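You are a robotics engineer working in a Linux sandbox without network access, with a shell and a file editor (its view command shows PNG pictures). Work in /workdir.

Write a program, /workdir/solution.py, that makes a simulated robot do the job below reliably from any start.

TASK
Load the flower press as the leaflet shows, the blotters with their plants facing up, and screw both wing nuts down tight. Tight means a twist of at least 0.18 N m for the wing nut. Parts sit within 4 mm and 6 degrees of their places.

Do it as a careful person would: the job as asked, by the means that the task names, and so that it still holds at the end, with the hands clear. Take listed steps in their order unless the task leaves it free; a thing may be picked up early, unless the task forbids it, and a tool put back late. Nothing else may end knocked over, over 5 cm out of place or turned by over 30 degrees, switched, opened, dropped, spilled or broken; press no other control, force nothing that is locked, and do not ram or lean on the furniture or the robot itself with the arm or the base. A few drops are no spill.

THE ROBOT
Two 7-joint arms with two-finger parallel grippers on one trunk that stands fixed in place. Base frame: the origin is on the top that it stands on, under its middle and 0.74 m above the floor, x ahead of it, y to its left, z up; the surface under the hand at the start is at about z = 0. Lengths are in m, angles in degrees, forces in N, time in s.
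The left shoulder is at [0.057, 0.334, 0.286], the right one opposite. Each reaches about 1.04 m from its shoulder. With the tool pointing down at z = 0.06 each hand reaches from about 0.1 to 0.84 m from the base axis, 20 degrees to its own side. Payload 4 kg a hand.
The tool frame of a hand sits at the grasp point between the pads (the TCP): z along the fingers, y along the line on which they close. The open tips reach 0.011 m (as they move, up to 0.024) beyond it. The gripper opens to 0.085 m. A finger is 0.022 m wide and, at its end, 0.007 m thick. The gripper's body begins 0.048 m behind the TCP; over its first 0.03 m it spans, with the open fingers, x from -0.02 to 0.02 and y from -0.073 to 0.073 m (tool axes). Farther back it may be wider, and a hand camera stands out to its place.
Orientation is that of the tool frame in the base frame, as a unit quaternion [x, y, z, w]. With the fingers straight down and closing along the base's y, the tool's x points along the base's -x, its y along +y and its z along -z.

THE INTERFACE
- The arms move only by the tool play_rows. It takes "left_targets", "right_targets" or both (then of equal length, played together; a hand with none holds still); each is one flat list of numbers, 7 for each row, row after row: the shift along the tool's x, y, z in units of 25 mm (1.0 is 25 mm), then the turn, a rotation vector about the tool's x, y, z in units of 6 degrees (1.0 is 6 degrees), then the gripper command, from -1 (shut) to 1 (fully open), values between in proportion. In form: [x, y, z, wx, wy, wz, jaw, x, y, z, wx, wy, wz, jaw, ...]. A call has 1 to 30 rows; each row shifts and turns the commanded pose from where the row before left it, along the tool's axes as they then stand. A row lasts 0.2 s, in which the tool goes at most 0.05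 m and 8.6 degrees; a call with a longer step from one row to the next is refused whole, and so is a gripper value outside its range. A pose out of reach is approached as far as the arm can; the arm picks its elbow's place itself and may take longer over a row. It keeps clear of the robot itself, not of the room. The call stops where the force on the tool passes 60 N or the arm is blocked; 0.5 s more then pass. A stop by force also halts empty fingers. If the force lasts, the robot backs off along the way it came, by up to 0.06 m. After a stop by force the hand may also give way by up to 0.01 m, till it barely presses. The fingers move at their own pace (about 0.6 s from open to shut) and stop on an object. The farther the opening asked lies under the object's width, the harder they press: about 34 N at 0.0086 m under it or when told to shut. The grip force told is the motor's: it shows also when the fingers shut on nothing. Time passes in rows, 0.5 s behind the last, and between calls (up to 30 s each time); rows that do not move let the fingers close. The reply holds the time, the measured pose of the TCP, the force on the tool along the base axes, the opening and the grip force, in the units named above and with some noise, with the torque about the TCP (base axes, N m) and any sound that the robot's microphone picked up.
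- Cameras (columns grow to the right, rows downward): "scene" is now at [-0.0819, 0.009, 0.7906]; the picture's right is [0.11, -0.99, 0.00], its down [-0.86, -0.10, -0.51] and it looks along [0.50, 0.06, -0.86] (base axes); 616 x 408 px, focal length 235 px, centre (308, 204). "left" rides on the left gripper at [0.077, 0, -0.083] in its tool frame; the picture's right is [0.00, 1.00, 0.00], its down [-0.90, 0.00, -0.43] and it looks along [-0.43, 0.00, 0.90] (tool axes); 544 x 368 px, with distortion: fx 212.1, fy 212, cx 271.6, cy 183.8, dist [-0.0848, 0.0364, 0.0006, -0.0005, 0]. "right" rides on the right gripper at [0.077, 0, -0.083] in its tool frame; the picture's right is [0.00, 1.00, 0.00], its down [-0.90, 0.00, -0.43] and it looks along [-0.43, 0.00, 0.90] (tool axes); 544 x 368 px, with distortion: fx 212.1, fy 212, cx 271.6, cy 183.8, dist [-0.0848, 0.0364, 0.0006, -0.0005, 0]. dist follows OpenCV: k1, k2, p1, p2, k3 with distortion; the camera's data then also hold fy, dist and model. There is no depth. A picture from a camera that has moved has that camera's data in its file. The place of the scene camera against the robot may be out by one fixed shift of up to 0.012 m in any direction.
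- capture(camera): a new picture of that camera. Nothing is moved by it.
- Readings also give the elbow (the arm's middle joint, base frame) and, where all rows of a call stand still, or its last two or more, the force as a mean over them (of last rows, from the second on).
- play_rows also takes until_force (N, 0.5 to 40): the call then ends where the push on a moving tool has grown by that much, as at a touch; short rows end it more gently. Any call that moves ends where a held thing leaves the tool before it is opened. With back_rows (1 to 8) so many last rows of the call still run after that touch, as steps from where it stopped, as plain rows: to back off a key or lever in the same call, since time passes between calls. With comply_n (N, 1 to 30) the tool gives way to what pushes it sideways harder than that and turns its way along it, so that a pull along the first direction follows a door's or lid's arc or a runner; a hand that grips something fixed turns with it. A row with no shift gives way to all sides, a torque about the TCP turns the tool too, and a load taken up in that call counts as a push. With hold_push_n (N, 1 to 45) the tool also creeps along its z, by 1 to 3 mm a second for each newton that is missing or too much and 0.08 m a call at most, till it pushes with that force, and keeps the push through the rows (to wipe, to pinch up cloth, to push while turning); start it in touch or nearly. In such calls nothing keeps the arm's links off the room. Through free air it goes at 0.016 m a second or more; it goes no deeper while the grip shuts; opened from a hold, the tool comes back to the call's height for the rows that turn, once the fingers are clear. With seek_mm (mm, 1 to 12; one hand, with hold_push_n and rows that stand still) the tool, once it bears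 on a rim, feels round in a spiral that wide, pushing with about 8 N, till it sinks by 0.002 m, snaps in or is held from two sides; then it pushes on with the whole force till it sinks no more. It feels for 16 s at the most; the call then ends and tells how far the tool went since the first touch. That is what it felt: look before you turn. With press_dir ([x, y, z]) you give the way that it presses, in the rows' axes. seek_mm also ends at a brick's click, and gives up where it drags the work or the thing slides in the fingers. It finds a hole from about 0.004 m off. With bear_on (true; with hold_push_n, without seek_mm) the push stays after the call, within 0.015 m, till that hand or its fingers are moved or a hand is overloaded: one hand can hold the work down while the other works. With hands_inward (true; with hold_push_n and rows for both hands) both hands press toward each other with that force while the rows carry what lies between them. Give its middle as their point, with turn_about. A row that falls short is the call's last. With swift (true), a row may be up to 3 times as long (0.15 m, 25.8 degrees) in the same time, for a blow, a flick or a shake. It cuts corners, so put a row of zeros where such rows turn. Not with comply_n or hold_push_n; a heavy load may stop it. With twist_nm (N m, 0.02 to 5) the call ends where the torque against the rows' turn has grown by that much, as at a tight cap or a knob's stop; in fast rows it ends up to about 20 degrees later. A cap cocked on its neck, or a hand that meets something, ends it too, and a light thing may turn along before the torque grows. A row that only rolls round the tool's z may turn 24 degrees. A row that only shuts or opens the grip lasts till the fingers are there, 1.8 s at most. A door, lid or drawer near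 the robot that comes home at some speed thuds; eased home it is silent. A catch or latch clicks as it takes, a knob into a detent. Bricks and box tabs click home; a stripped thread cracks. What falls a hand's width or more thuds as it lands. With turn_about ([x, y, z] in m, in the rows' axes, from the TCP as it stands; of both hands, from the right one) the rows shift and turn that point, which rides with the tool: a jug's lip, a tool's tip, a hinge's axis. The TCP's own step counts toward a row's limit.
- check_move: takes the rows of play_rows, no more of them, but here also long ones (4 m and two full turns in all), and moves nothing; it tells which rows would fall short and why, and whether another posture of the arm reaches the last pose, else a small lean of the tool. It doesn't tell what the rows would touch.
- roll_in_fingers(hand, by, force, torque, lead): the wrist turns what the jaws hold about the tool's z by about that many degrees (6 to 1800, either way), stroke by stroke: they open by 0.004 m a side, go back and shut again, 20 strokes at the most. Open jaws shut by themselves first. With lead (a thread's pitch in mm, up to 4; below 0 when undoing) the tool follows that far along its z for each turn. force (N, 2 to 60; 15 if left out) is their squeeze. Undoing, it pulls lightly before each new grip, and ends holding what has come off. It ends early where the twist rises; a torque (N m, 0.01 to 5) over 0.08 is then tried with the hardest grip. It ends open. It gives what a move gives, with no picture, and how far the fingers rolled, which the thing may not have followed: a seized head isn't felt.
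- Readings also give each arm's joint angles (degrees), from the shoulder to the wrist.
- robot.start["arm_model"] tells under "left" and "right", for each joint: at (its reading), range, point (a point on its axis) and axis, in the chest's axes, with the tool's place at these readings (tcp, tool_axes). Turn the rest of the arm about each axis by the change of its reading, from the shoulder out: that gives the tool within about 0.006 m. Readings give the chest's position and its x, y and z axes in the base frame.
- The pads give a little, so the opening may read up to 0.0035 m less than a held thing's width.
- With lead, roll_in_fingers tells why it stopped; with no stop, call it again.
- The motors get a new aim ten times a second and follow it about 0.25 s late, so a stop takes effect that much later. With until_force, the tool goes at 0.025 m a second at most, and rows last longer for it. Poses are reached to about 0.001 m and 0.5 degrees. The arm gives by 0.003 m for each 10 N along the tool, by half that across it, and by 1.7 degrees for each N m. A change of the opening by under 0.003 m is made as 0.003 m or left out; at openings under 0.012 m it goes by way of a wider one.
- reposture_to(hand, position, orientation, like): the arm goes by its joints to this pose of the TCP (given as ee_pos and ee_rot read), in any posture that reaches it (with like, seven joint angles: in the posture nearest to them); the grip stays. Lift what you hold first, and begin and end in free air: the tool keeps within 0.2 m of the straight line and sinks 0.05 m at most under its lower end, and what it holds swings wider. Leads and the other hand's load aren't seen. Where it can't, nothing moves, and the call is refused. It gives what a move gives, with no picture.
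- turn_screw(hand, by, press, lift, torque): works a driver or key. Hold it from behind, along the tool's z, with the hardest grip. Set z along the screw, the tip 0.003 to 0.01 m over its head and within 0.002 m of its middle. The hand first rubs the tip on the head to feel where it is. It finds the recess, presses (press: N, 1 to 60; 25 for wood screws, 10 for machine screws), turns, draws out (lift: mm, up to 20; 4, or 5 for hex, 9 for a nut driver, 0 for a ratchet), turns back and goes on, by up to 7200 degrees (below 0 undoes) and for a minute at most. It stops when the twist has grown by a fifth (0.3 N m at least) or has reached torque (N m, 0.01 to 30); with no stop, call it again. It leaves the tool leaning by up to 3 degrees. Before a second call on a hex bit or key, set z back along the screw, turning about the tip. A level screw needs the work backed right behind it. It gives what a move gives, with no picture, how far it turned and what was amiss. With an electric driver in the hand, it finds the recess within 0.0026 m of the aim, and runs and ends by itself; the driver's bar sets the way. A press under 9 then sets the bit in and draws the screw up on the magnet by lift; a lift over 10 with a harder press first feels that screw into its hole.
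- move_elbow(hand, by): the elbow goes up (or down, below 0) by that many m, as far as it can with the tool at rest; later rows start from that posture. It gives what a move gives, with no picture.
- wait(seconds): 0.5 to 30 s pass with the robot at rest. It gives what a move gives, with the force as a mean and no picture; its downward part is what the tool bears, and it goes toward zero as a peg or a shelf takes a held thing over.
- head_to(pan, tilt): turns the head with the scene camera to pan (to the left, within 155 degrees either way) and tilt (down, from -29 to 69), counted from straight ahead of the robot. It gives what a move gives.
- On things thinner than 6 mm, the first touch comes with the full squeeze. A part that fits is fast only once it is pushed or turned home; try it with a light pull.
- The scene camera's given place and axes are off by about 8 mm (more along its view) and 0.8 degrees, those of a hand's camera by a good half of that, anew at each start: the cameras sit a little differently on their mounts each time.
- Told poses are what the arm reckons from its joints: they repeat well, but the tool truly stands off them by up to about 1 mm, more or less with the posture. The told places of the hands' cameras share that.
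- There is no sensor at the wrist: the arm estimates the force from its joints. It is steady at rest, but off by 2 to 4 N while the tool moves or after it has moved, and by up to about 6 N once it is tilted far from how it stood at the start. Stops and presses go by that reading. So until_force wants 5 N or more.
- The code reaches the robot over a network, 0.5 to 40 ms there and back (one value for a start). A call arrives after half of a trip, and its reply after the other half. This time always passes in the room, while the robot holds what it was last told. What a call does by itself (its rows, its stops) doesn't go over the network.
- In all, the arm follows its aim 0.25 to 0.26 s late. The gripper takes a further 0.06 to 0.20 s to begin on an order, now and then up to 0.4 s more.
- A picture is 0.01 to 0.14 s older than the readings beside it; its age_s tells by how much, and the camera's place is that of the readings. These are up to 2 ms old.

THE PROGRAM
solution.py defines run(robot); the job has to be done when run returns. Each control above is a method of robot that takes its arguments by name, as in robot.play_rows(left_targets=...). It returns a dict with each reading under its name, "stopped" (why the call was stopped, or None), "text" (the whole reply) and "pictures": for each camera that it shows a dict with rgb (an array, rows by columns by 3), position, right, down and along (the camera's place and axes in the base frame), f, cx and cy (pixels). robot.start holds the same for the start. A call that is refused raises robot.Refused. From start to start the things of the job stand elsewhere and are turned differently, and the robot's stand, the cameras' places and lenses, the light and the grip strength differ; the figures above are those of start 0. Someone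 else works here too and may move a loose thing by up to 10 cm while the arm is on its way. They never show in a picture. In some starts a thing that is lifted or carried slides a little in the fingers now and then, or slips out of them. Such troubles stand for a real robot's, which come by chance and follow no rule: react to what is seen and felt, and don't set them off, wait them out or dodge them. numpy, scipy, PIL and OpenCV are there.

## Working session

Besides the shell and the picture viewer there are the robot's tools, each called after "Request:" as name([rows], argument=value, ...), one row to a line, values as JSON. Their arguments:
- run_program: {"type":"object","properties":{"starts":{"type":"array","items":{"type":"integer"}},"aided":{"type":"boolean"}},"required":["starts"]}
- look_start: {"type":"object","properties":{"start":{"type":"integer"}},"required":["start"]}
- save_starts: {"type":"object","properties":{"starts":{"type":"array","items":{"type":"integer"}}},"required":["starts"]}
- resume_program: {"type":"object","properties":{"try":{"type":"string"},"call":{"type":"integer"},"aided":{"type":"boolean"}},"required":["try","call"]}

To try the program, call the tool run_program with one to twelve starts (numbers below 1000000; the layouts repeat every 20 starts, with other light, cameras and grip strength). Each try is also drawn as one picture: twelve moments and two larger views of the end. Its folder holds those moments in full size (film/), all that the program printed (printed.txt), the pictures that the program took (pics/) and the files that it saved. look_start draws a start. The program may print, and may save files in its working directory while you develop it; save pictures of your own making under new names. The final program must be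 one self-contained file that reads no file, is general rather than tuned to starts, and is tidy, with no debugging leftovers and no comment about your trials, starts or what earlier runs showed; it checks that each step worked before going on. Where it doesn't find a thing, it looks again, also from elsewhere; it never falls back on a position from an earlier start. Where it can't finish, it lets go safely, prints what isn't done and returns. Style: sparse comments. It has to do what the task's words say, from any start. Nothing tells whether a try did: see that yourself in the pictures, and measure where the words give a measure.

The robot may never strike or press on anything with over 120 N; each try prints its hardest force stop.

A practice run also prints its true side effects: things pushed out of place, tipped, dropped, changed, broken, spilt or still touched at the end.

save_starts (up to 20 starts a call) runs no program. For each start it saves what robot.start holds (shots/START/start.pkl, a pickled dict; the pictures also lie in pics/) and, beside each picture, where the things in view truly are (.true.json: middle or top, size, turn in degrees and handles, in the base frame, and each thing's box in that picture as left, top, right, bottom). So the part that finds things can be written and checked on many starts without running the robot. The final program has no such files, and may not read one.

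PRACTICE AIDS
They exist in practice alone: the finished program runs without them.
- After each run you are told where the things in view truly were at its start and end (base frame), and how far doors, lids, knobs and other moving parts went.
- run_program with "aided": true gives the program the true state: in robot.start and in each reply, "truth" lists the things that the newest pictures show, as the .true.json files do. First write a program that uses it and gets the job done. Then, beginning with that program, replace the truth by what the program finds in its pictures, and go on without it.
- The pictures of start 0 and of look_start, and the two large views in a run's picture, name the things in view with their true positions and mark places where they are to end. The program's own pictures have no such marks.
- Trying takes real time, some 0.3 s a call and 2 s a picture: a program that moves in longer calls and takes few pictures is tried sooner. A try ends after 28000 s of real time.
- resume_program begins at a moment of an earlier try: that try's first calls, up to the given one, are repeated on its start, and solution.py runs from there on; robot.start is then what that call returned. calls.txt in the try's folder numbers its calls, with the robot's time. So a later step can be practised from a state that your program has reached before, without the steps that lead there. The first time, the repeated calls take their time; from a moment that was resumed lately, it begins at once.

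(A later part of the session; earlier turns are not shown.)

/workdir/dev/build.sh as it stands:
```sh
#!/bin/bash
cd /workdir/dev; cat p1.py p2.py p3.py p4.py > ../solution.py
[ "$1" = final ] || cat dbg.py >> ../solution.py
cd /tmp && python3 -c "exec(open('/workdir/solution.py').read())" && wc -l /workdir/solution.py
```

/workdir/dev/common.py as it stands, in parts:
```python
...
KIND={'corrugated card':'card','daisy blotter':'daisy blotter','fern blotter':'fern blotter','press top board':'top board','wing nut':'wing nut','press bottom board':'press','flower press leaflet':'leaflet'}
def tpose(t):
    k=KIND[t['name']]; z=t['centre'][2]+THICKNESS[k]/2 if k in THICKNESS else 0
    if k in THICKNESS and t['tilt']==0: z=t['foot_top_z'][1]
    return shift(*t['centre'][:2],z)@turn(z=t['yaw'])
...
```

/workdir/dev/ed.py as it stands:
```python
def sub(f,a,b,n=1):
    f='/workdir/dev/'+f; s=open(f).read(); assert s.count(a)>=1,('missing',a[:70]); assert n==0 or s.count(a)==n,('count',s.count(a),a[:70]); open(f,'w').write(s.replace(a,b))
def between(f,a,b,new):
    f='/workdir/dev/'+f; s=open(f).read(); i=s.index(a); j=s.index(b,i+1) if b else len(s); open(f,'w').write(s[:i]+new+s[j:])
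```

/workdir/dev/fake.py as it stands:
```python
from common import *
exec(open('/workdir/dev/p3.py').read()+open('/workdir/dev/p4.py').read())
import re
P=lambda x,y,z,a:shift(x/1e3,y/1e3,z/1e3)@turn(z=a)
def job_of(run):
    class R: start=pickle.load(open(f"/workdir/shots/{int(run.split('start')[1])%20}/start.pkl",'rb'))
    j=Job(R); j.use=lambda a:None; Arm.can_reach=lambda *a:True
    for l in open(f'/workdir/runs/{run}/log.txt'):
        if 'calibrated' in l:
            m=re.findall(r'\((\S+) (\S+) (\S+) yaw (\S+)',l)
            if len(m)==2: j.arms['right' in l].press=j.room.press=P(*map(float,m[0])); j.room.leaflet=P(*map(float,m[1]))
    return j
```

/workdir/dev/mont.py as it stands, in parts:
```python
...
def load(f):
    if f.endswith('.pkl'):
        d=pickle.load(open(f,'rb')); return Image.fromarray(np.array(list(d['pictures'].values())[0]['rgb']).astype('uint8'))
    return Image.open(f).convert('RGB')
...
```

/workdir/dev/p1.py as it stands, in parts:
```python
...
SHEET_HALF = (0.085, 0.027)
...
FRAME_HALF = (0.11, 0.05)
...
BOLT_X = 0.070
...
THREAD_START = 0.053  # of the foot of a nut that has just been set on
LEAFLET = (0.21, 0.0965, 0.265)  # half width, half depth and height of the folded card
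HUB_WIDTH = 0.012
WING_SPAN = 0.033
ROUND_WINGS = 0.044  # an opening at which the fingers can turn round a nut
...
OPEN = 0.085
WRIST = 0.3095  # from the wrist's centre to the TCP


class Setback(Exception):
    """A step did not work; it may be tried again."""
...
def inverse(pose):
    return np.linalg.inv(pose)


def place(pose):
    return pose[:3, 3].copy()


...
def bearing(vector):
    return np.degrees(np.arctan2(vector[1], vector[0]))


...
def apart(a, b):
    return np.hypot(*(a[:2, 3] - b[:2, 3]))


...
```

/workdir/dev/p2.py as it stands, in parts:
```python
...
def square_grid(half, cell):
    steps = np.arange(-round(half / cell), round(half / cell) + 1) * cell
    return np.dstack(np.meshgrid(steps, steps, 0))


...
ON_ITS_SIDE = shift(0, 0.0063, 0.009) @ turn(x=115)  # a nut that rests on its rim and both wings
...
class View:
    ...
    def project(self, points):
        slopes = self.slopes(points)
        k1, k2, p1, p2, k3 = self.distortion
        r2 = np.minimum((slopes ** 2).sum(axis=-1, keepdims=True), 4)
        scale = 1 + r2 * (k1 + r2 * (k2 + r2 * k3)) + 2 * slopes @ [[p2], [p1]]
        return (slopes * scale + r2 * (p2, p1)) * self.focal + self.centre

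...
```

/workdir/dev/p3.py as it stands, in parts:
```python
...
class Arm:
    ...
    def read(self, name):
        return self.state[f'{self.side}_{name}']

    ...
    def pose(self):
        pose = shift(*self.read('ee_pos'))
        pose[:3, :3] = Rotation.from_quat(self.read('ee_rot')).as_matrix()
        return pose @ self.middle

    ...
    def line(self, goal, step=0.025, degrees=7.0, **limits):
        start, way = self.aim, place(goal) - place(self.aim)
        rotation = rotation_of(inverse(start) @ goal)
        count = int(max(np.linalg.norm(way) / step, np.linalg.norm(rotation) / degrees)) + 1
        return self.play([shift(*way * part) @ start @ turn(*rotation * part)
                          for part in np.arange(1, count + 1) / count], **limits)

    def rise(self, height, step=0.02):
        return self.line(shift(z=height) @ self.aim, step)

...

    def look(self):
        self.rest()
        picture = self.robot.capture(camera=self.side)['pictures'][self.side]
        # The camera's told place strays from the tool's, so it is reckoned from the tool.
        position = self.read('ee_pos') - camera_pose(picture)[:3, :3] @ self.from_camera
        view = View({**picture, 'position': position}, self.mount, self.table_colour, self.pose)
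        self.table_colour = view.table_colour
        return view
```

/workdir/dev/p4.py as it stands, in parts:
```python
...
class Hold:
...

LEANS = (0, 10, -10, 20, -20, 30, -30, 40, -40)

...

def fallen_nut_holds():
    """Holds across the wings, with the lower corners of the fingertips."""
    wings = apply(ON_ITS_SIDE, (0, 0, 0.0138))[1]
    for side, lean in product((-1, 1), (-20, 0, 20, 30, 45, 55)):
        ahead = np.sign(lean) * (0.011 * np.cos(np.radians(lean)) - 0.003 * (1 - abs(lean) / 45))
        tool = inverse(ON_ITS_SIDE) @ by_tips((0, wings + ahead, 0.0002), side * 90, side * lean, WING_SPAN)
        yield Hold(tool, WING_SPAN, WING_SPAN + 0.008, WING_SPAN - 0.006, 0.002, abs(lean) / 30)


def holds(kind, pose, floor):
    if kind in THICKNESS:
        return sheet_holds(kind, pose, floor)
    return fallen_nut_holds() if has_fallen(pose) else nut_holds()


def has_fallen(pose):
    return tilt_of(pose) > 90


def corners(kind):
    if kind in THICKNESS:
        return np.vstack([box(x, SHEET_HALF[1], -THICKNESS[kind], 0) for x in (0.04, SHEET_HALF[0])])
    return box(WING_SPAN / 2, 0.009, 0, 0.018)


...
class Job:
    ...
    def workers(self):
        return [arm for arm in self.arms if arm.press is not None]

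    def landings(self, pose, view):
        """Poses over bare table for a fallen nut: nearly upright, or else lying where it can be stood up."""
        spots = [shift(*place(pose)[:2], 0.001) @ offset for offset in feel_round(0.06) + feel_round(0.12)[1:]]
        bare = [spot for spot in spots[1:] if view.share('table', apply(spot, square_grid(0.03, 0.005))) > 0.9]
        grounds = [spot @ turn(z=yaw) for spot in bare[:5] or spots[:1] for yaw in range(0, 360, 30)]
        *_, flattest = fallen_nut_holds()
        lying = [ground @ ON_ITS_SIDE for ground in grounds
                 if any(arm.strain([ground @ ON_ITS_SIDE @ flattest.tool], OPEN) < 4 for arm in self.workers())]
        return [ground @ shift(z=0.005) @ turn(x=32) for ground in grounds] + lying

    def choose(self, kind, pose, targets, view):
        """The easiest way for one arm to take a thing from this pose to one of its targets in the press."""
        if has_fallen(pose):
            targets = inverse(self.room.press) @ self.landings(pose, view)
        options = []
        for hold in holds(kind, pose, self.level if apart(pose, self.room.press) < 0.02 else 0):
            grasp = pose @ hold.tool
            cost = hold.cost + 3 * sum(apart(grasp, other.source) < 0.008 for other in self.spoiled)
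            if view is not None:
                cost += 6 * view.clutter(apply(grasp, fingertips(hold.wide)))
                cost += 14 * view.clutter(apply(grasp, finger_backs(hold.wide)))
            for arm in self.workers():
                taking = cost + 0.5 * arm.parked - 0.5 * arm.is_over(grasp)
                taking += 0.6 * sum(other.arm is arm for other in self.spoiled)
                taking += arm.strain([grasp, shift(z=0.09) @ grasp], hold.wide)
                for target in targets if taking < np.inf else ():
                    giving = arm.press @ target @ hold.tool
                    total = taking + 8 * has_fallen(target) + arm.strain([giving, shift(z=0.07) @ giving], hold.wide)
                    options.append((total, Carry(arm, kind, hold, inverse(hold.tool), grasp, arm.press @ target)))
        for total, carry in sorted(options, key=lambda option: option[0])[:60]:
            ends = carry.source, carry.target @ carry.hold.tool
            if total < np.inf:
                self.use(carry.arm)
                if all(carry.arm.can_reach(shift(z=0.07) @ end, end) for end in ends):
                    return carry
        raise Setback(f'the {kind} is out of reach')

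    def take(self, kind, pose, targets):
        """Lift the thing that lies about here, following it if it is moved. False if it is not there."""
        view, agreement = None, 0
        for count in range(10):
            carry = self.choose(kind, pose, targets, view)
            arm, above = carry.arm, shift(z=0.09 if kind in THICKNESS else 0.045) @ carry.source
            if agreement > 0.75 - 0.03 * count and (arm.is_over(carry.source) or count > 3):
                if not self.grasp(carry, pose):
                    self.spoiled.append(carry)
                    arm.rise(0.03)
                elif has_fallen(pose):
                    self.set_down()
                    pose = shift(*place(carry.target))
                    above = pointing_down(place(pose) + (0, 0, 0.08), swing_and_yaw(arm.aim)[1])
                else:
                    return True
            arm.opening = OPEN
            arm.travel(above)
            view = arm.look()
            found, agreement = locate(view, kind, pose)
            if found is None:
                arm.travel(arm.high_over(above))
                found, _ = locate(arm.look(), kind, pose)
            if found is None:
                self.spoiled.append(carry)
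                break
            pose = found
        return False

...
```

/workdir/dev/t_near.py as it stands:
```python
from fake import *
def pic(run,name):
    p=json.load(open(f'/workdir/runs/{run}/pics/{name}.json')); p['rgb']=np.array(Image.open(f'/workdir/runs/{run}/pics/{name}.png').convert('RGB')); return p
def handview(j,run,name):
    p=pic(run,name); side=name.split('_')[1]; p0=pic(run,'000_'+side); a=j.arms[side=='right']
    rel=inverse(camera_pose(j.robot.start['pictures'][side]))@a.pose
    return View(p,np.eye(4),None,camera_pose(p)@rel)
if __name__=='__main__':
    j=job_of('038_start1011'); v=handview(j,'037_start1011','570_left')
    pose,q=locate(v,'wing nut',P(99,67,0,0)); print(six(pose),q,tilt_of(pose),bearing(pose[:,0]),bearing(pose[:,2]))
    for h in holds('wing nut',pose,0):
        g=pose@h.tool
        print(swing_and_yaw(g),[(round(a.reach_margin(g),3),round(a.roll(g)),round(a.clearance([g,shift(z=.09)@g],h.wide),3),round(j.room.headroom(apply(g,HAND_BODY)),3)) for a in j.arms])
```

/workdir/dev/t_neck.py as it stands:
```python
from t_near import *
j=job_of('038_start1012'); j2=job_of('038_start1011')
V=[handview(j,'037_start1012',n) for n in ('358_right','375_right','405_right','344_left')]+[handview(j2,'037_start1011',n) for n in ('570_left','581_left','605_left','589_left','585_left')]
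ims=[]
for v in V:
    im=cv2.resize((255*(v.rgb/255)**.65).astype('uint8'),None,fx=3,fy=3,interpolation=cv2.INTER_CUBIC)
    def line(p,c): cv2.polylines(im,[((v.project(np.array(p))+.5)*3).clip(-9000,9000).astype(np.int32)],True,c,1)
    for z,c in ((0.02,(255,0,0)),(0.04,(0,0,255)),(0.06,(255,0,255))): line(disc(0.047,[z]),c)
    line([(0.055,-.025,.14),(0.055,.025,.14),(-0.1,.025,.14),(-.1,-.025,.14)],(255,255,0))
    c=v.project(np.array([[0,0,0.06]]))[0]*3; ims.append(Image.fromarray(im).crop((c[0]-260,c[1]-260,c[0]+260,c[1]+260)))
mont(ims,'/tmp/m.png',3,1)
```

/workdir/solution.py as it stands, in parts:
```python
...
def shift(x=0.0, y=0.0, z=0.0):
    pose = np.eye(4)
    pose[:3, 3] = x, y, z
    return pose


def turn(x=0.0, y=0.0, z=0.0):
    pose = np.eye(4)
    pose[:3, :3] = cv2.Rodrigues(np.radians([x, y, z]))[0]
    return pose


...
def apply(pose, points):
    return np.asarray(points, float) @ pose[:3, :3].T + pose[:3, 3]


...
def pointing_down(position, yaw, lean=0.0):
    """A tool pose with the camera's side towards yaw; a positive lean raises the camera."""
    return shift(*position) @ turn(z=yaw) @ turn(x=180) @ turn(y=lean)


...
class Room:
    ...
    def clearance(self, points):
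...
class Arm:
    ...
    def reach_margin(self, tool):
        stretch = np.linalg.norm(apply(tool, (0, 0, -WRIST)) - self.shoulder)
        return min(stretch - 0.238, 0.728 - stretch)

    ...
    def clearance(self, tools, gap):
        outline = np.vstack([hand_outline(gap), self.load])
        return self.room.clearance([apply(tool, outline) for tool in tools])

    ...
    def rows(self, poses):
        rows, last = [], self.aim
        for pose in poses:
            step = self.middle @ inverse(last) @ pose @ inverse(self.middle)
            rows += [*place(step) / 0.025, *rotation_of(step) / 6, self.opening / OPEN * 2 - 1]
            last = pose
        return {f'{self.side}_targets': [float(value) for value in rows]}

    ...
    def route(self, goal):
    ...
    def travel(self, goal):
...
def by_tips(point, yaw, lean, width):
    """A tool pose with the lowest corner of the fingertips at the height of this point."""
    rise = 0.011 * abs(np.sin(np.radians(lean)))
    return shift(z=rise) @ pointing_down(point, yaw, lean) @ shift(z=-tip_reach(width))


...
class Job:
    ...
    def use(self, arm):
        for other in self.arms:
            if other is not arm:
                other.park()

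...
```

View /tmp/m.png

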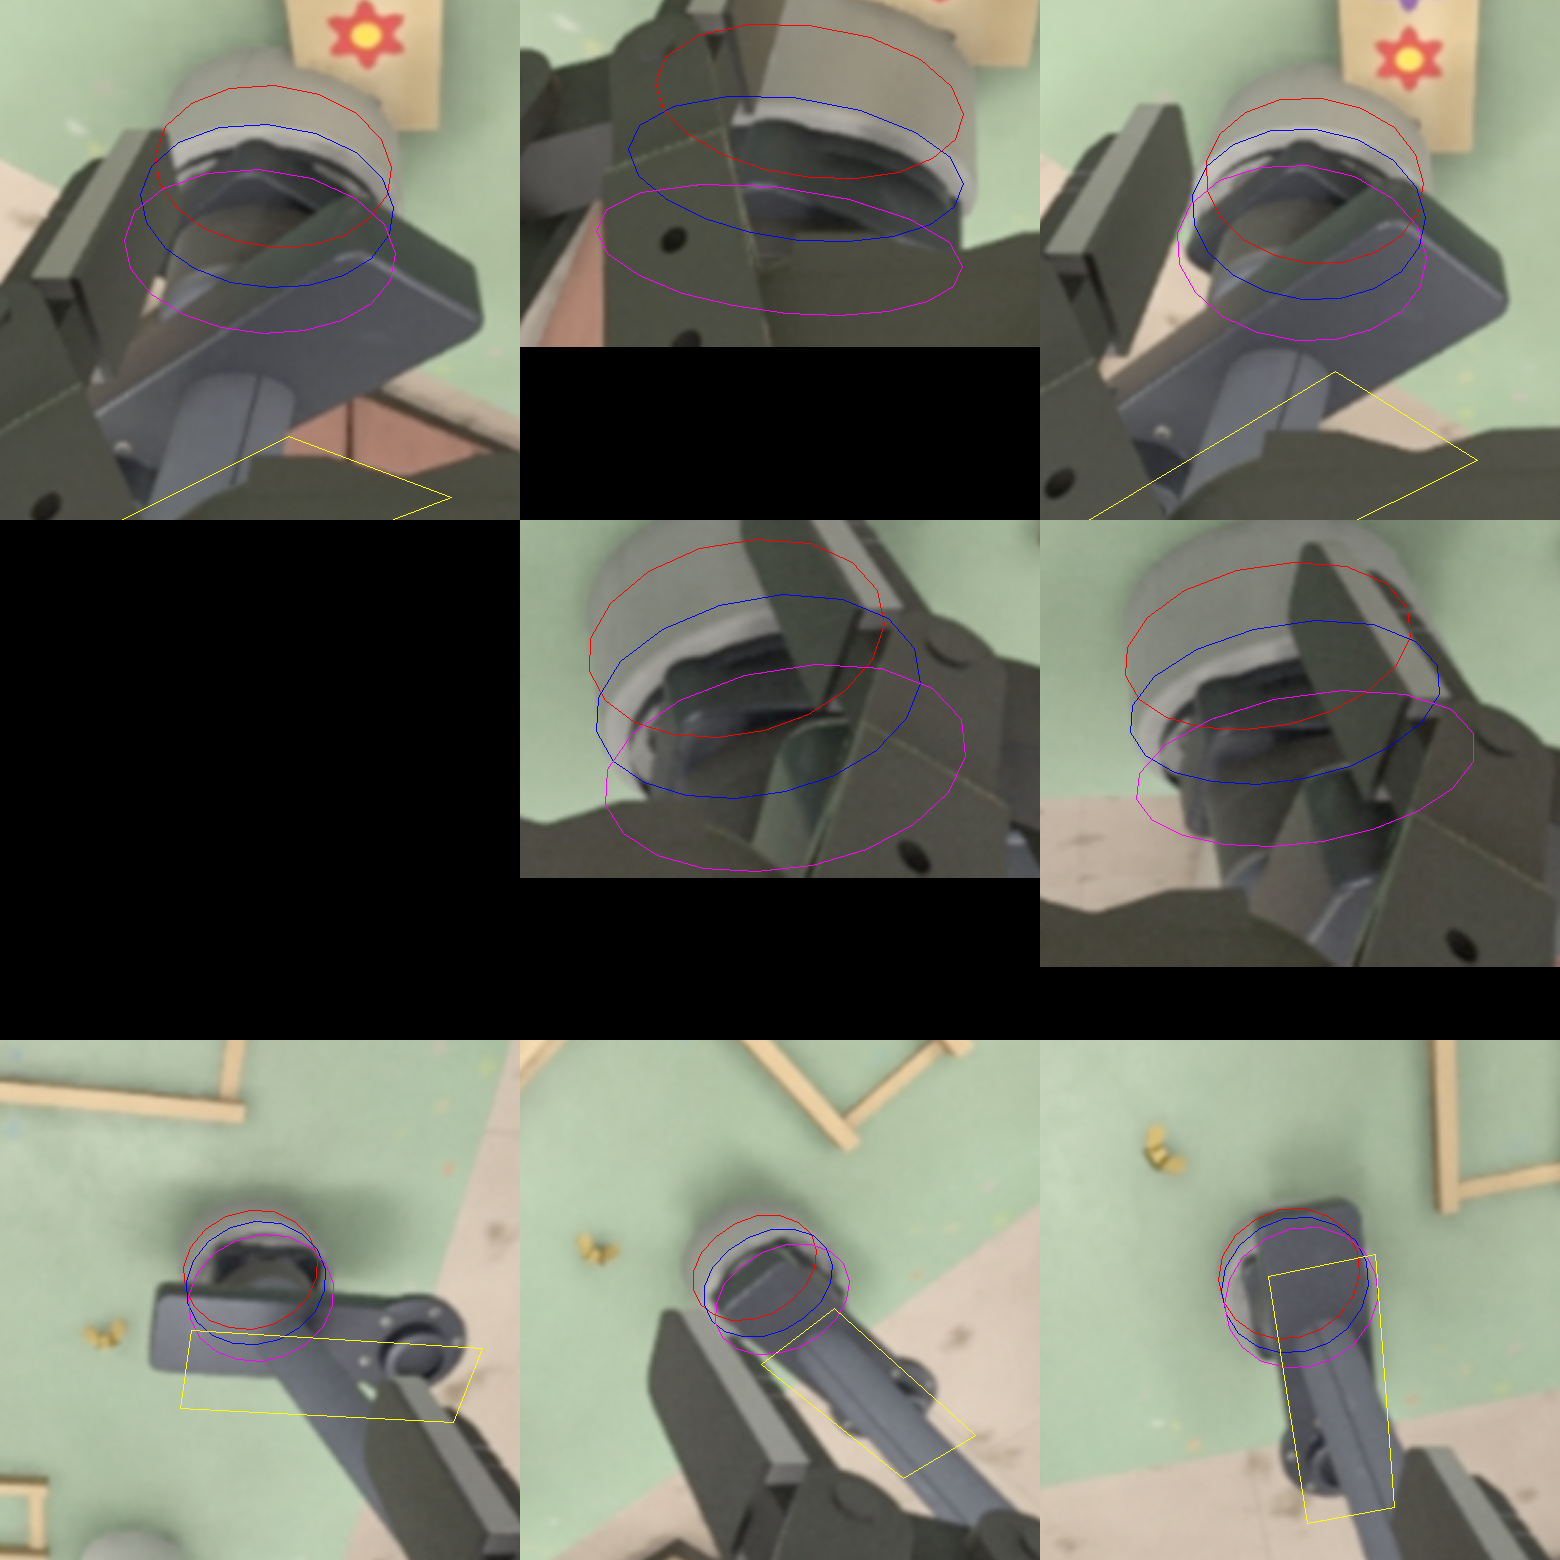

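```bash
cd /workdir/dev; cat >> t_neck.py <<'E'
from scipy.optimize import least_squares
def tri(obs):
    r=least_squares(lambda p:np.concatenate([V[i].project(p[None])[0]-px for i,px in obs]),[0.06,0,0.1]); return r.x*1000,r.fun
print(tri([(0,(257.9,261.1)),(2,(130+(843-520)*220/520,150+262*218/520)),(6,(278.4,223.7)),(8,(240+188*180/520,110+115*180/520))]))
print(tri([(0,(302.3,285.0)),(2,(130+(940-520)*220/520,150+328*218/520)),(6,(280.5,198.5)),(8,(240+287*180/520,110+98*180/520))]))
print(tri([(0,(150+263*220/520,150+222*218/520)),(2,(130+(847-520)*220/520,150+230*218/520)),(6,(220+147*220/520,100+226*218/520))]))
E
python3 t_neck.py; for s in $(seq 0 19); do python3 - <<E
import json,glob
T={}
for f in glob.glob('/workdir/shots/$s/pics/*.true.json')+glob.glob('/workdir/shots/$s/*.true.json'):
    d=json.load(open(f)); d=d if isinstance(d,list) else d.get('things',d)
    for t in d:
        if t['name'] in('wing nut','press top board','press bottom board'): T[(t['name'][-9:],tuple(t['centre'][:2]))]=(t['yaw'],t['centre'][2])
print($s,' '.join(f"{k[0]}{k[1]}{v[0]:.0f}" for k,v in sorted(T.items())))
E
done
```

```text
(array([ 71.3 ,  24.28, 104.58]), array([-0.15,  0.46,  0.48, -0.03, -0.57, -1.64, -1.72,  0.93]))
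(array([ 71.44, -26.68, 102.43]), array([ 0.82,  0.37, -1.  ,  0.9 ,  0.01, -2.18, -2.77, -0.76]))
(array([53.28,  1.67, 59.96]), array([ 1.37, -3.12,  1.86,  1.82,  5.5 ,  4.39]))
0 tom board(0.453, 0.198)-135 top board(0.683, 0.297)-137 wing nut(0.413, 0.363)84 wing nut(0.427, 0.434)65
1 tom board(0.453, 0.198)-135 top board(0.432, 0.483)-167 wing nut(0.475, 0.072)147 wing nut(0.581, 0.205)-138
2 tom board(0.33, 0.01)-90 top board(0.39, 0.333)-59 wing nut(0.087, 0.135)83 wing nut(0.178, -0.12)97
3 tom board(0.417, 0.163)-135 top board(0.525, 0.113)-139 wing nut(0.145, 0.19)-54 wing nut(0.317, 0.207)9
4 tom board(0.33, 0.01)-90 top board(0.396, 0.271)-75 wing nut(0.104, -0.085)-147 wing nut(0.192, -0.037)153
5 tom board(0.33, 0.01)-90 top board(0.406, 0.282)-83 wing nut(0.22, -0.004)49 wing nut(0.431, 0.035)131
6 tom board(0.417, 0.163)-135 top board(0.664, 0.322)-121 wing nut(0.488, 0.093)93 wing nut(0.564, 0.168)-94
7 tom board(0.33, 0.11)-90 top board(0.346, 0.344)-80 wing nut(0.193, 0.09)-67
8 tom board(0.453, 0.198)-135 top board(0.645, 0.378)-124 wing nut(0.545, 0.115)-164 wing nut(0.571, 0.186)-112
9 tom board(0.417, 0.163)-135 top board(0.8, 0.221)-43 wing nut(0.415, 0.295)62 wing nut(0.479, 0.066)-153
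10 top board(0.446, 0.727)166 wing nut(0.125, 0.563)165 wing nut(0.224, 0.33)17
11 tom board(0.28, 0.06)-90 top board(0.358, 0.278)-88 wing nut(0.051, 0.163)108 wing nut(0.166, 0.068)2
12 tom board(0.33, 0.01)-90 top board(0.168, 0.035)-131 wing nut(0.149, 0.208)-146 wing nut(0.441, 0.06)11
13 tom board(0.417, 0.163)-135 top board(0.508, 0.11)-119 wing nut(0.415, -0.013)-146
14 tom board(0.523, 0.269)-135 top board(0.389, 0.538)81 wing nut(0.347, 0.336)-78 wing nut(0.55, 0.142)139
15 tom board(0.28, 0.41)-90 top board(0.441, 0.662)-101 wing nut(0.377, 0.439)-83 wing nut(0.407, 0.374)-100
16 tom board(0.523, 0.269)-135 top board(0.548, 0.626)-140 wing nut(0.387, 0.313)-163 wing nut(0.507, 0.121)67
17 tom board(0.33, 0.01)-90 top board(0.376, 0.273)-98 wing nut(0.43, 0.073)-93
18 tom board(0.33, 0.01)-90 top board(0.451, 0.318)152 wing nut(0.179, -0.096)2 wing nut(0.464, -0.033)72
19 tom board(0.33, 0.01)-90 top board(0.411, 0.233)-79 wing nut(0.428, -0.049)134 wing nut(0.446, 0.109)-152
```

```bash
cd /workdir/dev; ./build.sh final; cat >> ../solution.py <<'E'

def run(robot):
    import re
    job = Job(robot); job.use(None)
    arm = job.arms[1]; arm.opening = 0.04
    arm.travel(pointing_down((0.22, 0.0, 0.12), 0)); first = True
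    for az in (-90, -60, -30, 0, 30, 60):
        out = []
        for rel, lean in ((0, 0), (0, -20), (0, -40), (45, 0), (45, -20), (90, 0), (-45, 0), (-90, 0)):
            rs = np.arange(0.17, 0.045, -0.0075)
            P = [by_tips(apply(turn(z=az), (r, 0, 0.003)), az + rel, lean, 0.04) for r in rs]
            pre = arm.route(shift(z=0.07) @ P[0]); pre = pre[::-(len(pre) // 10 + 1)][::-1]
            t = robot.check_move(**arm.rows(pre + P))['text']
            m = re.search(r'rows? (\d+)', t) if 'fall short' in t else None
            if m and first: print(t); first = False
            mine = [r for r, p in zip(rs, P) if arm.clearance([p], 0.04) > 0.002]
            k = int(m[1]) - 1 - len(pre) if m else len(P)
            out.append(f"{rel}/{lean}: {rs[k-1]*1000 if k > 0 else -1:.0f} mine {min(mine)*1000:.0f} {'self' if 'itself' in t else ''}")
        print(az, '; '.join(out))
E
```

```text
1300 /workdir/solution.py
```

Request:
run_program(starts=[17], aided=true)

```text
start 17: the program crashed; ended at 35 s after 17 calls; force stops 0; side effects: none; picture: runs/039_start17/film.png
truly, at the start (base frame, m): corrugated card middle [0.198, 0.298, 0.016], turned -98.0 degrees; daisy blotter middle [0.303, -0.248, 0.016], turned -75.0 degrees; corrugated card middle [0.39, -0.225, 0.016], turned -75.0 degrees; fern blotter middle [0.287, 0.286, 0.016], turned -98.0 degrees; corrugated card middle [0.216, -0.271, 0.016], turned -75.0 degrees; press top board middle [0.376, 0.273, 0.02], turned -98.0 degrees; wing nut middle [0.43, 0.073, 0.009], turned -93.0 degrees; sheet rest middle [0.303, -0.248, 0.007], turned -75.0 degrees; round mold tube middle [0.4, -0.47, 0.038], turned -90.0 degrees; flower press leaflet middle [0.588, -0.034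, 0.133], turned -87.0 degrees; six-sided mold tube middle [0.295, -0.43, 0.038], turned -98.0 degrees; press bottom board middle [0.33, 0.01, 0.032], turned -90.0 degrees; square mold tube middle [0.305, -0.515, 0.038], turned -78.0 degrees; sheet rest middle [0.287, 0.286, 0.007], turned -98.0 degrees
truly, at the end (base frame, m): corrugated card middle [0.198, 0.298, 0.016], turned -98.0 degrees; daisy blotter middle [0.303, -0.248, 0.016], turned -75.0 degrees; corrugated card middle [0.39, -0.225, 0.016], turned -75.0 degrees; fern blotter middle [0.287, 0.286, 0.016], turned -98.0 degrees; corrugated card middle [0.216, -0.271, 0.016], turned -75.0 degrees; press top board middle [0.376, 0.273, 0.02], turned -98.0 degrees; wing nut middle [0.43, 0.073, 0.009], turned -93.0 degrees; wing nut middle [0.212, 0.089, 0.009], turned -173.0 degrees; press bottom board middle [0.33, 0.01, 0.032], turned -90.0 degrees; sheet rest middle [0.303, -0.248, 0.007], turned -75.0 degrees; sheet rest middle [0.287, 0.286, 0.007], turned -98.0 degrees; mast stand middle [0.1, 0.625, 0.011], turned -90.0 degrees; cabin roof middle [0.215, 0.68, 0.027], turned -90.0 degrees; purple peg doll middle [-0.03, 0.655, 0.027], turned -180.0 degrees; blue peg doll middle [-0.03, 0.735, 0.027], turned -180.0 degrees; wooden giraffe middle [0.04, 0.868, 0.042], turned -88.0 degrees
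right hand would fall short: row 10, 11, 12, 13, 14, 15, 16, 17, 18, 19, 25, 26, 27 (row 10: joint 4 at its end (1 is at the shoulder); short by 0.046 m and 0.0 degrees; no clear posture reaches the last pose from here)
Traceback (most recent call last):
  File "solution.py", line 1318, in run
    out.append(f"{rel}/{lean}: {rs[k-1]*1000 if k > 0 else -1:.0f} mine {min(mine)*1000:.0f} {'self' if 'itself' in t else ''}")
                                                                         ~~~^^^^^^
ValueError: min() iterable argument is empty
```

```bash
cd /workdir/dev; ./build.sh final; cat > probe.py <<'E'

def run(robot):
    import re
    job = Job(robot); job.use(None)
    arm = job.arms[1]; arm.opening = 0.04
    arm.travel(pointing_down((0.22, 0.0, 0.12), 0))
    rs = np.arange(0.17, 0.04, -0.01)
    for az in (-30, 0, 30, 60, 85):
        out = []
        for rel, lean in ((0, 0), (0, -20), (0, -40), (45, 0), (90, 0), (-45, 0), (-90, 0)):
            P = [by_tips(apply(turn(z=az), (r, 0, 0.003)), az + rel, lean, 0.04) for r in rs]
            pre = arm.route(shift(z=0.07) @ P[0]); pre = pre[::-(len(pre) // 14 + 1)][::-1]
            t = robot.check_move(**arm.rows(pre + P))['text']
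            m = re.search(r'short: row ([\d, ]+)', t)
            bad = [int(x) - 1 - len(pre) for x in m[1].split(',')] if m else []
            s = ''.join({(0, 0): '.', (1, 0): 'R', (0, 1): 'm', (1, 1): 'x'}[int(i in bad), int(arm.clearance([p], 0.04) < 0.002 or arm.reach_margin(p) < 0)] for i, p in enumerate(P))
            out.append(f"{rel}/{lean} {s} {re.search(r'row .*?: (.{14})', t)[1] if m else ''}")
        print(az, '; '.join(out))
    print(t)
E
cat probe.py >> ../solution.py
```

```text
1300 /workdir/solution.py
```

Request:
run_program(starts=[17], aided=true)

```text
start 17: the program ran to its end; ended at 37 s after 49 calls; force stops 0; side effects: none; picture: runs/040_start17/film.png
truly, at the start (base frame, m): corrugated card middle [0.198, 0.298, 0.016], turned -98.0 degrees; daisy blotter middle [0.303, -0.248, 0.016], turned -75.0 degrees; corrugated card middle [0.39, -0.225, 0.016], turned -75.0 degrees; fern blotter middle [0.287, 0.286, 0.016], turned -98.0 degrees; corrugated card middle [0.216, -0.271, 0.016], turned -75.0 degrees; press top board middle [0.376, 0.273, 0.02], turned -98.0 degrees; wing nut middle [0.43, 0.073, 0.009], turned -93.0 degrees; sheet rest middle [0.303, -0.248, 0.007], turned -75.0 degrees; round mold tube middle [0.4, -0.47, 0.038], turned -90.0 degrees; flower press leaflet middle [0.588, -0.034, 0.133], turned -87.0 degrees; six-sided mold tube middle [0.295, -0.43, 0.038], turned -98.0 degrees; press bottom board middle [0.33, 0.01, 0.032], turned -90.0 degrees; square mold tube middle [0.305, -0.515, 0.038], turned -78.0 degrees; sheet rest middle [0.287, 0.286, 0.007], turned -98.0 degrees
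truly, at the end (base frame, m): corrugated card middle [0.198, 0.298, 0.016], turned -98.0 degrees; daisy blotter middle [0.303, -0.248, 0.016], turned -75.0 degrees; corrugated card middle [0.39, -0.225, 0.016], turned -75.0 degrees; fern blotter middle [0.287, 0.286, 0.016], turned -98.0 degrees; corrugated card middle [0.216, -0.271, 0.016], turned -75.0 degrees; press top board middle [0.376, 0.273, 0.02], turned -98.0 degrees; wing nut middle [0.43, 0.073, 0.009], turned -93.0 degrees; wing nut middle [0.212, 0.089, 0.009], turned -173.0 degrees; press bottom board middle [0.33, 0.01, 0.032], turned -90.0 degrees; sheet rest middle [0.303, -0.248, 0.007], turned -75.0 degrees; sheet rest middle [0.287, 0.286, 0.007], turned -98.0 degrees; mast stand middle [0.1, 0.625, 0.011], turned -90.0 degrees; cabin roof middle [0.215, 0.68, 0.027], turned -90.0 degrees; purple peg doll middle [-0.03, 0.655, 0.027], turned -180.0 degrees; blue peg doll middle [-0.03, 0.735, 0.027], turned -180.0 degrees; wooden giraffe middle [0.04, 0.868, 0.042], turned -88.0 degrees
-30 0/0 ........mmmxx the arm would ; 0/-20 ...........mx the arm would ; 0/-40 ............m ; 45/0 .......mmxxxx the arm would ; 90/0 .....mmmxxxxx the arm would ; -45/0 .......mmxxxx the arm would ; -90/0 .....mmmxxxxx the arm would 
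0 0/0 ........mmmxx the arm would ; 0/-20 ...........mx the arm would ; 0/-40 ............m ; 45/0 .......mmxxxx the arm would ; 90/0 .....mmmxxxxx the arm would ; -45/0 .......mmxxxx the arm would ; -90/0 .....mmmxxxxx the arm would 
30 0/0 ........mmmxx the arm would ; 0/-20 ...........mx the arm would ; 0/-40 ............m ; 45/0 .......mmxxxx the arm would ; 90/0 .....mmmxxxxx the arm would ; -45/0 .......mmxxxx the arm would ; -90/0 .....mmmxxxxx the arm would 
60 0/0 ........mmxxx the arm would ; 0/-20 ...........mx the arm would ; 0/-40 ....RRRRRRRRx joint 6 at its; 45/0 .......mmxxxx the arm would ; 90/0 .....mmmxxxxx the arm would ; -45/0 .......mmxxxx the arm would ; -90/0 .....mmmxxxxx the arm would 
85 0/0 ........mmxxx the arm would ; 0/-20 xxxxxRRRRRRxx the arm would ; 0/-40 xxxxxxxxxxxxx joint 6 at its; 45/0 .......mmxxxx the arm would ; 90/0 .....mmmxxxxx the arm would ; -45/0 .......mmxxxx the arm would ; -90/0 .....mmmxxxxx the arm would 
right hand would fall short: row 19, 20, 21, 22, 23 (row 19: the arm would meet the robot's body; short by 0.012 m and 0.0 degrees; no clear posture reaches the last pose from here)
```

```bash
cd /workdir/dev; cat nuttest2.py mknut.sh; cat chaos.py; nproc; cat > t_cover.py <<'E'
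from fake import *
from multiprocessing import Pool
def things(s):
    T={}
    for k in (s,s+20,s+40):
      for f in glob.glob(f'/workdir/shots/{k}/pics/*.true.json')+glob.glob(f'/workdir/shots/{k}/*.true.json'):
        d=json.load(open(f)); d=d if isinstance(d,list) else d.get('things',d)
        for t in d:
            if t['name'] in KIND and not any(n==t['name'] and np.hypot(*(np.array(c)-t['centre'][:2]))<.02 for n,c in T): T[(t['name'],tuple(t['centre'][:2]))]=t
    return list(T.values())
class Bare:
    share=lambda *a:1; clutter=lambda *a:0
def one(s):
    rng=np.random.default_rng(s)
    run=[r.split('/')[-2] for r in sorted(glob.glob('/workdir/runs/0[234]*/log.txt')) if int(r.split('start')[1].split('/')[0])%20==s and open(r).read().count('calibrated')>=2][-1]
    j=job_of(run); out={}; j.level=0.035
    for t in things(s):
        k=KIND[t['name']]
        if k not in('wing nut','top board'): continue
        for case in (['up','fallen'] if k=='wing nut' else ['board']):
            for n in range(14):
                while True:
                    p=turn(z=rng.uniform(0,360))@shift(rng.uniform(.03,.1)); p=shift(*place(p))@tpose(t)@turn(z=rng.uniform(-10,10) if case=='board' else rng.uniform(0,360))
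                    c=apply(p,corners(k)*(1,1,0)); loc=apply(inverse(j.room.press),c)
                    if (np.abs(loc[:,:2])<FRAME_HALF).all(1).any(): continue
                    if (np.abs(apply(inverse(j.room.leaflet),c)[:,:2])<LEAFLET[:2]).all(1).any(): continue
                    if min(np.hypot(*(c[:,:2]-a.shoulder[:2]).T).min() for a in j.arms)<.046: continue
                    break
                if case=='fallen': p=p@ON_ITS_SIDE
                tg=[shift(z=.047)@turn(z=f) for f in (0,180)] if case=='board' else [shift(BOLT_X,0,THREAD_START)@turn(z=y) for y in range(0,360,30)]
                try: j.choose(k,p,tg,Bare()); ok=1
                except Setback: ok=0
                out.setdefault(case,[]).append(None if ok else tuple((place(p)[:2]*1000).round().astype(int).tolist()))
    return s,len(j.workers()),out
if __name__=='__main__':
    tot={}
    for s,w,o in Pool().map(one,range(20),1):
        print(s,w,{k:[x for x in v if x] for k,v in o.items() if any(v)})
        for k,v in o.items(): tot.setdefault(k,[]).extend(v)
    print({k:(sum(x is not None for x in v),len(v)) for k,v in tot.items()})
E
time OMP_NUM_THREADS=1 OPENBLAS_NUM_THREADS=1 python3 t_cover.py
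```

```text
import random as _rd
_C = dict(n=0)
_st = Arm.settle
def _settle(a, g, *k):
    j = _C.get('job')
    if j and j.carry and j.carry.arm is a and _C['n'] < len(DROPS):
        d = DROPS[_C['n']]; _C['n'] += 1
        if d is None: return _st(a, g, *k)
        s = np.sign((inverse(a.press) @ j.carry.target)[0, 3]); o = a.opening
        _st(a, shift(*a.press[:3, :3] @ np.array([-s * d[0], d[1], d[2]]) / 1000) @ g)
        a.grip(a.gap + 0.01); a.rise(0.02); a.grip(o); _L('CHAOS drop', d)
        return
    return _st(a, g, *k)
Arm.settle = _settle
def _lay(j, k): j.level += THICKNESS[k]; _C['job'] = j
Job.lay = _lay
_t = Job.tighten
_run2 = run
def run(robot):
    class R:
        Refused = robot.Refused
        start = {**START, **{k: v for k, v in robot.wait(seconds=0.5).items() if k != 'pictures'}}
        start['pictures'] = {c: robot.capture(camera=c)['pictures'][c] for c in ('left', 'right')}
        def __getattr__(s, n): return getattr(robot, n)
    SHAPES['press'].pattern[0].colours += ' red violet yellow'; SHAPES['press'].pattern[2].colours = 'table'
    _run2(R())
#!/bin/bash
cd /workdir/dev; ./build.sh && cat nuttest2.py >> ../solution.py && python3 -c "
import pickle,json,numpy as np
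S=pickle.load(open('/workdir/shots/$1/start.pkl','rb')); print('false = False; START =',json.dumps({k:S[k] for k in('arm_model','chest position')},default=lambda a:np.asarray(a).tolist()))" >> ../solution.py; echo "DROPS = $2" >> ../solution.py
import random as _rd
_C = dict(done=set(), left=None, job=None, key=None)
_att = Job.attempt
def _attempt(j, step, *what):
    _C.update(job=j, key=(j.level, what), left=None)
    return _att(j, step, *what)
Job.attempt = _attempt
_pl = Arm.play
def _play(a, poses, **k):
    j = _C['job']
    if j and j.carry and j.carry.arm is a and not k and _C.get('travel') and list(_C['n']).count(_C['key']) < CHAOS.get(j.carry.kind, 0) and j.carry.hold.width != WING_SPAN:
        _C['n'].append(_C['key']); i = _rd.randrange(len(poses)); o = a.opening
        if i > 2: _pl(a, poses[:i - 2])
        rows = a.rows(poses[max(i - 2, 0):i + 2]); v = rows[a.side + '_targets']
        for r in range(min(i, 2), len(v) // 7): v[7 * r + 6] = (a.gap + 0.008) / OPEN * 2 - 1
        a.state = a.robot.play_rows(**rows); a.aim = a.pose; a.rest(); a.grip(o)
        _L('CHAOS drop', j.carry.kind, 'row', i, 'of', len(poses), _tp(a.pose)); a.state = {**a.state, 'stopped': 'left'}
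        return False
    return _pl(a, poses, **k)
Arm.play = _play
_tv = Arm.travel
def _travel(a, g):
    _C['travel'] = True
    try: _tv(a, g)
    finally: _C['travel'] = False
Arm.travel = _travel
_run2 = run
def run(robot):
    _C['n'] = []; _rd.seed(float(robot.start['pictures']['scene']['f']))
    Job.tighten = lambda j, s: None
    _run2(robot)
CHAOS = {'card': 1, 'daisy blotter': 1, 'fern blotter': 1, 'top board': 1, 'wing nut': 2}
2multiprocessing.pool.RemoteTraceback: 
"""
Traceback (most recent call last):
  File "/workdir/dev/t_cover.py", line 15, in one
    run=[r.split('/')[-2] for r in sorted(glob.glob('/workdir/runs/0[234]*/log.txt')) if int(r.split('start')[1].split('/')[0])%20==s and open(r).read().count('calibrated')>=2][-1]
        ~~~~~~~~~~~~~~~~~~~~~~~~~~~~~~~~~~~~~~~~~~~~~~~~~~~~~~~~~~~~~~~~~~~~~~~~~~~~~~~~~~~~~~~~~~~~~~~~~~~~~~~~~~~~~~~~~~~~~~~~~~~~~~~~~~~~~~~~~~~~~~~~~~~~~~~~~~~~~~~~~~~~~~~~^^^^
IndexError: list index out of range
"""

The above exception was the direct cause of the following exception:

Traceback (most recent call last):
  File "/workdir/dev/t_cover.py", line 37, in <module>
    for s,w,o in Pool().map(one,range(20),1):
                 ~~~~~~~~~~^^^^^^^^^^^^^^^^^
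IndexError: list index out of range

real	1m45.151s
user	3m16.384s
sys	0m0.172s
```

```bash
cd /workdir/dev; python3 - <<'E'
from ed import *
between('t_cover.py',"    run=[r","out={}","""    j=job_for(s); """)
sub('t_cover.py',"def one(s):","""def job_for(s):
    class R: start=pickle.load(open(f"/workdir/shots/{s}/start.pkl",'rb'))
    j=Job(R); j.use=lambda a:None; Arm.can_reach=lambda *a:True
    T={KIND[t['name']]:t for t in things(s)}
    j.room.press=tpose(T['press']) if 'press' in T else P(280,460,0,-90)
    j.room.leaflet=tpose(T['leaflet']) if 'leaflet' in T else j.room.press@shift(y=.255)
    for a in j.arms:
        if a.reach_margin(pointing_down(place(j.room.press)+(0,0,.13),0))>0.01: a.press=j.room.press
    return j
def one(s):""")
E
time OMP_NUM_THREADS=1 OPENBLAS_NUM_THREADS=1 python3 t_cover.py
```

```text
0 2 {}
1 2 {'fallen': [(564, 122), (595, 168)]}
2 2 {'fallen': [(44, 106)]}
3 2 {'board': [(530, 81)], 'fallen': [(110, 264)]}
4 2 {'up': [(47, -5), (66, -21)], 'fallen': [(42, -92), (20, -43), (89, -28), (57, -39)]}
5 2 {'fallen': [(464, 29)]}
6 2 {'fallen': [(490, 52), (490, 42)]}
7 2 {}
8 2 {'fallen': [(607, 154), (602, 154)]}
9 2 {'board': [(820, 124)]}
10 1 {'fallen': [(178, 357), (173, 388), (139, 369), (210, 427), (131, 330), (261, 330)]}
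11 2 {'up': [(54, 252)], 'fallen': [(32, 84), (44, 242), (61, 233)]}
12 2 {'fallen': [(456, 127), (466, -5)]}
13 2 {'fallen': [(459, 10)]}
14 1 {'fallen': [(544, 98)]}
15 1 {'up': [(421, 444)], 'fallen': [(414, 434), (417, 441)]}
16 1 {'fallen': [(565, 143), (513, 88), (577, 136)]}
17 2 {'fallen': [(463, 139)]}
18 2 {'fallen': [(475, -59), (478, -6), (473, 23), (475, 12)]}
19 2 {'fallen': [(463, 7), (458, -34)]}
{'board': (2, 280), 'up': (4, 518), 'fallen': (38, 518)}
real	2m14.028s
user	4m20.325s
sys	0m0.137s
```

```bash
cd /workdir/dev; grep -n "def draw\|def lower\|^class Hold\|def landings\|def choose\|def take\|^def holds\|^WRIST" p?.py; python3 - <<'E'
from ed import *
sub('p1.py',"WRIST = 0.3095  # from the wrist's centre to the TCP\n","WRIST = 0.3095  # from the wrist's centre to the TCP\nNECK_RADIUS = 0.072  # within it the robot's neck overhangs the table\n")
sub('p3.py','''    def look(self):
''','''    def draw_out(self):
        """Draw the load from under the robot's neck, if part of it lies there. Gives the shift."""
        load = apply(self.aim, self.load)
        out = apply(turn(z=bearing(load.mean(axis=0))), (0.01, 0, 0))
        count = next(count for count in range(30) if np.hypot(*(load + count * out).T[:2]).min() > NECK_RADIUS)
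        if count:
            self.rise(0.004)
            self.line(shift(*count * out) @ self.aim, 0.005, until_force=12)
        return shift(*count * out)

    def look(self):
''')
sub('p4.py','''LEANS = (''','''class Pinch(Hold):
    """A hold in which the thing may turn any way."""

    def holds_at(self, gap):
        return gap > 0.002


LEANS = (''')
between('p4.py','def fallen_nut_holds','def holds(','''def by_corners(point, yaw, lean, width):
    """A tool pose with the lower corners of the fingertips on either side of this point."""
    ahead = np.sign(lean) * (0.011 * np.cos(np.radians(lean)) - 0.003 * (1 - abs(lean) / 45))
    return by_tips(apply(turn(z=yaw), (ahead, 0, 0)) + point, yaw, lean, width)


def fallen_nut_holds():
    """Holds across the wings."""
    wings = apply(ON_ITS_SIDE, (0, 0, 0.0138))[1]
    for side, lean in product((-1, 1), (-20, 0, 20, 30, 45, 55)):
        tool = inverse(ON_ITS_SIDE) @ by_corners((0, wings, 0.0002), side * 90, side * lean, WING_SPAN)
        yield Hold(tool, WING_SPAN, WING_SPAN + 0.008, WING_SPAN - 0.006, 0.002, abs(lean) / 30)


def nut_pinches(pose):
    """Holds from all sides, for a nut that has to be moved before it can be gripped properly."""
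    middle = (*apply(pose, (0, 0, 0.008))[:2], pose[2, 3] - has_fallen(pose) * ON_ITS_SIDE[2, 3] + 0.0005)
    for yaw, lean in product(range(0, 360, 20), LEANS):
        tool = inverse(pose) @ by_corners(middle, yaw, lean, HUB_WIDTH)
        yield Pinch(tool, WING_SPAN, ROUND_WINGS, 0.0, 0.003, abs(lean) / 15)


''')
sub('p4.py',"for x in (0.04, SHEET_HALF[0])])","for x in (0, 0.04, SHEET_HALF[0])])")
between('p4.py','    def landings(','        *_, flattest','''    def clearings(self, pose, view):
        """The roomiest spots of bare table near a place."""
        def room(spot):
            reach = max(arm.reach_margin(pointing_down(place(spot), 0)) for arm in self.workers())
            return min(self.room.clearance(apply(spot, (0, 0, 0.07))) - 0.06, reach, 0.1) - 0.1 * apart(spot, pose)

        here = shift(*place(pose)[:2], 0.001)
        spots = [here @ shift(*offset) for offset in square_grid(0.15, 0.025).reshape(-1, 3)]
        if view is not None:
            spots = [spot for spot in spots if view.share('table', apply(spot, square_grid(0.03, 0.005))) > 0.93]
        return sorted(spots, key=room)[-5:] or [here]

    def landings(self, pose, view):
        """Poses over bare table for a fallen nut: nearly upright, or else lying where it can be stood up."""
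        grounds = [spot @ turn(z=yaw) for spot in self.clearings(pose, view) for yaw in range(0, 360, 30)]
''')
between('p4.py','    def choose(','            grasp = pose @ hold.tool','''    def choose(self, kind, pose, targets, view):
        """The way to take a thing to one of its targets in the press, or else a nut to a better place."""
        if has_fallen(pose):
            targets = inverse(self.room.press) @ self.landings(pose, view)
        floor = self.level if apart(pose, self.room.press) < 0.02 else 0
        carry = self.easiest(kind, pose, holds(kind, pose, floor), targets, view)
        if carry is None and kind == 'wing nut':
            attitude = ON_ITS_SIDE if has_fallen(pose) else np.eye(4)
            targets = [inverse(self.room.press) @ spot @ turn(z=yaw) @ attitude
                       for spot in self.clearings(pose, view) for yaw in range(0, 360, 45)]
            carry = self.easiest(kind, pose, nut_pinches(pose), targets, view)
        if carry is None:
            raise Setback(f'the {kind} is out of reach')
        return carry

    def easiest(self, kind, pose, candidates, targets, view):
        options = []
        for hold in candidates:
''')
sub('p4.py','''                    return carry
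        raise Setback(f'the {kind} is out of reach')
''','''                    return carry
        return None
''')
sub('p4.py',"                elif has_fallen(pose):\n","                elif has_fallen(pose) or isinstance(carry.hold, Pinch):\n")
E
./build.sh; time OMP_NUM_THREADS=1 OPENBLAS_NUM_THREADS=1 python3 t_cover.py
```

```text
p1.py:32:WRIST = 0.3095  # from the wrist's centre to the TCP
p3.py:238:    def lower(self, goal):
p4.py:4:class Hold:
p4.py:59:def holds(kind, pose, floor):
p4.py:173:    def landings(self, pose, view):
p4.py:183:    def choose(self, kind, pose, targets, view):
p4.py:210:    def take(self, kind, pose, targets):
1415 /workdir/solution.py
0 2 {}
1 2 {}
2 2 {}
3 2 {'board': [(530, 81)]}
4 2 {'up': [(47, -5)], 'fallen': [(20, -43), (57, -39)]}
5 2 {}
6 2 {}
7 2 {}
8 2 {}
9 2 {'board': [(820, 124)]}
10 1 {'fallen': [(139, 369), (131, 330)]}
11 2 {}
12 2 {}
13 2 {}
14 1 {}
15 1 {}
16 1 {}
17 2 {}
18 2 {}
19 2 {}
{'board': (2, 280), 'up': (1, 518), 'fallen': (4, 518)}
real	2m9.401s
user	4m12.044s
sys	0m0.084s
```

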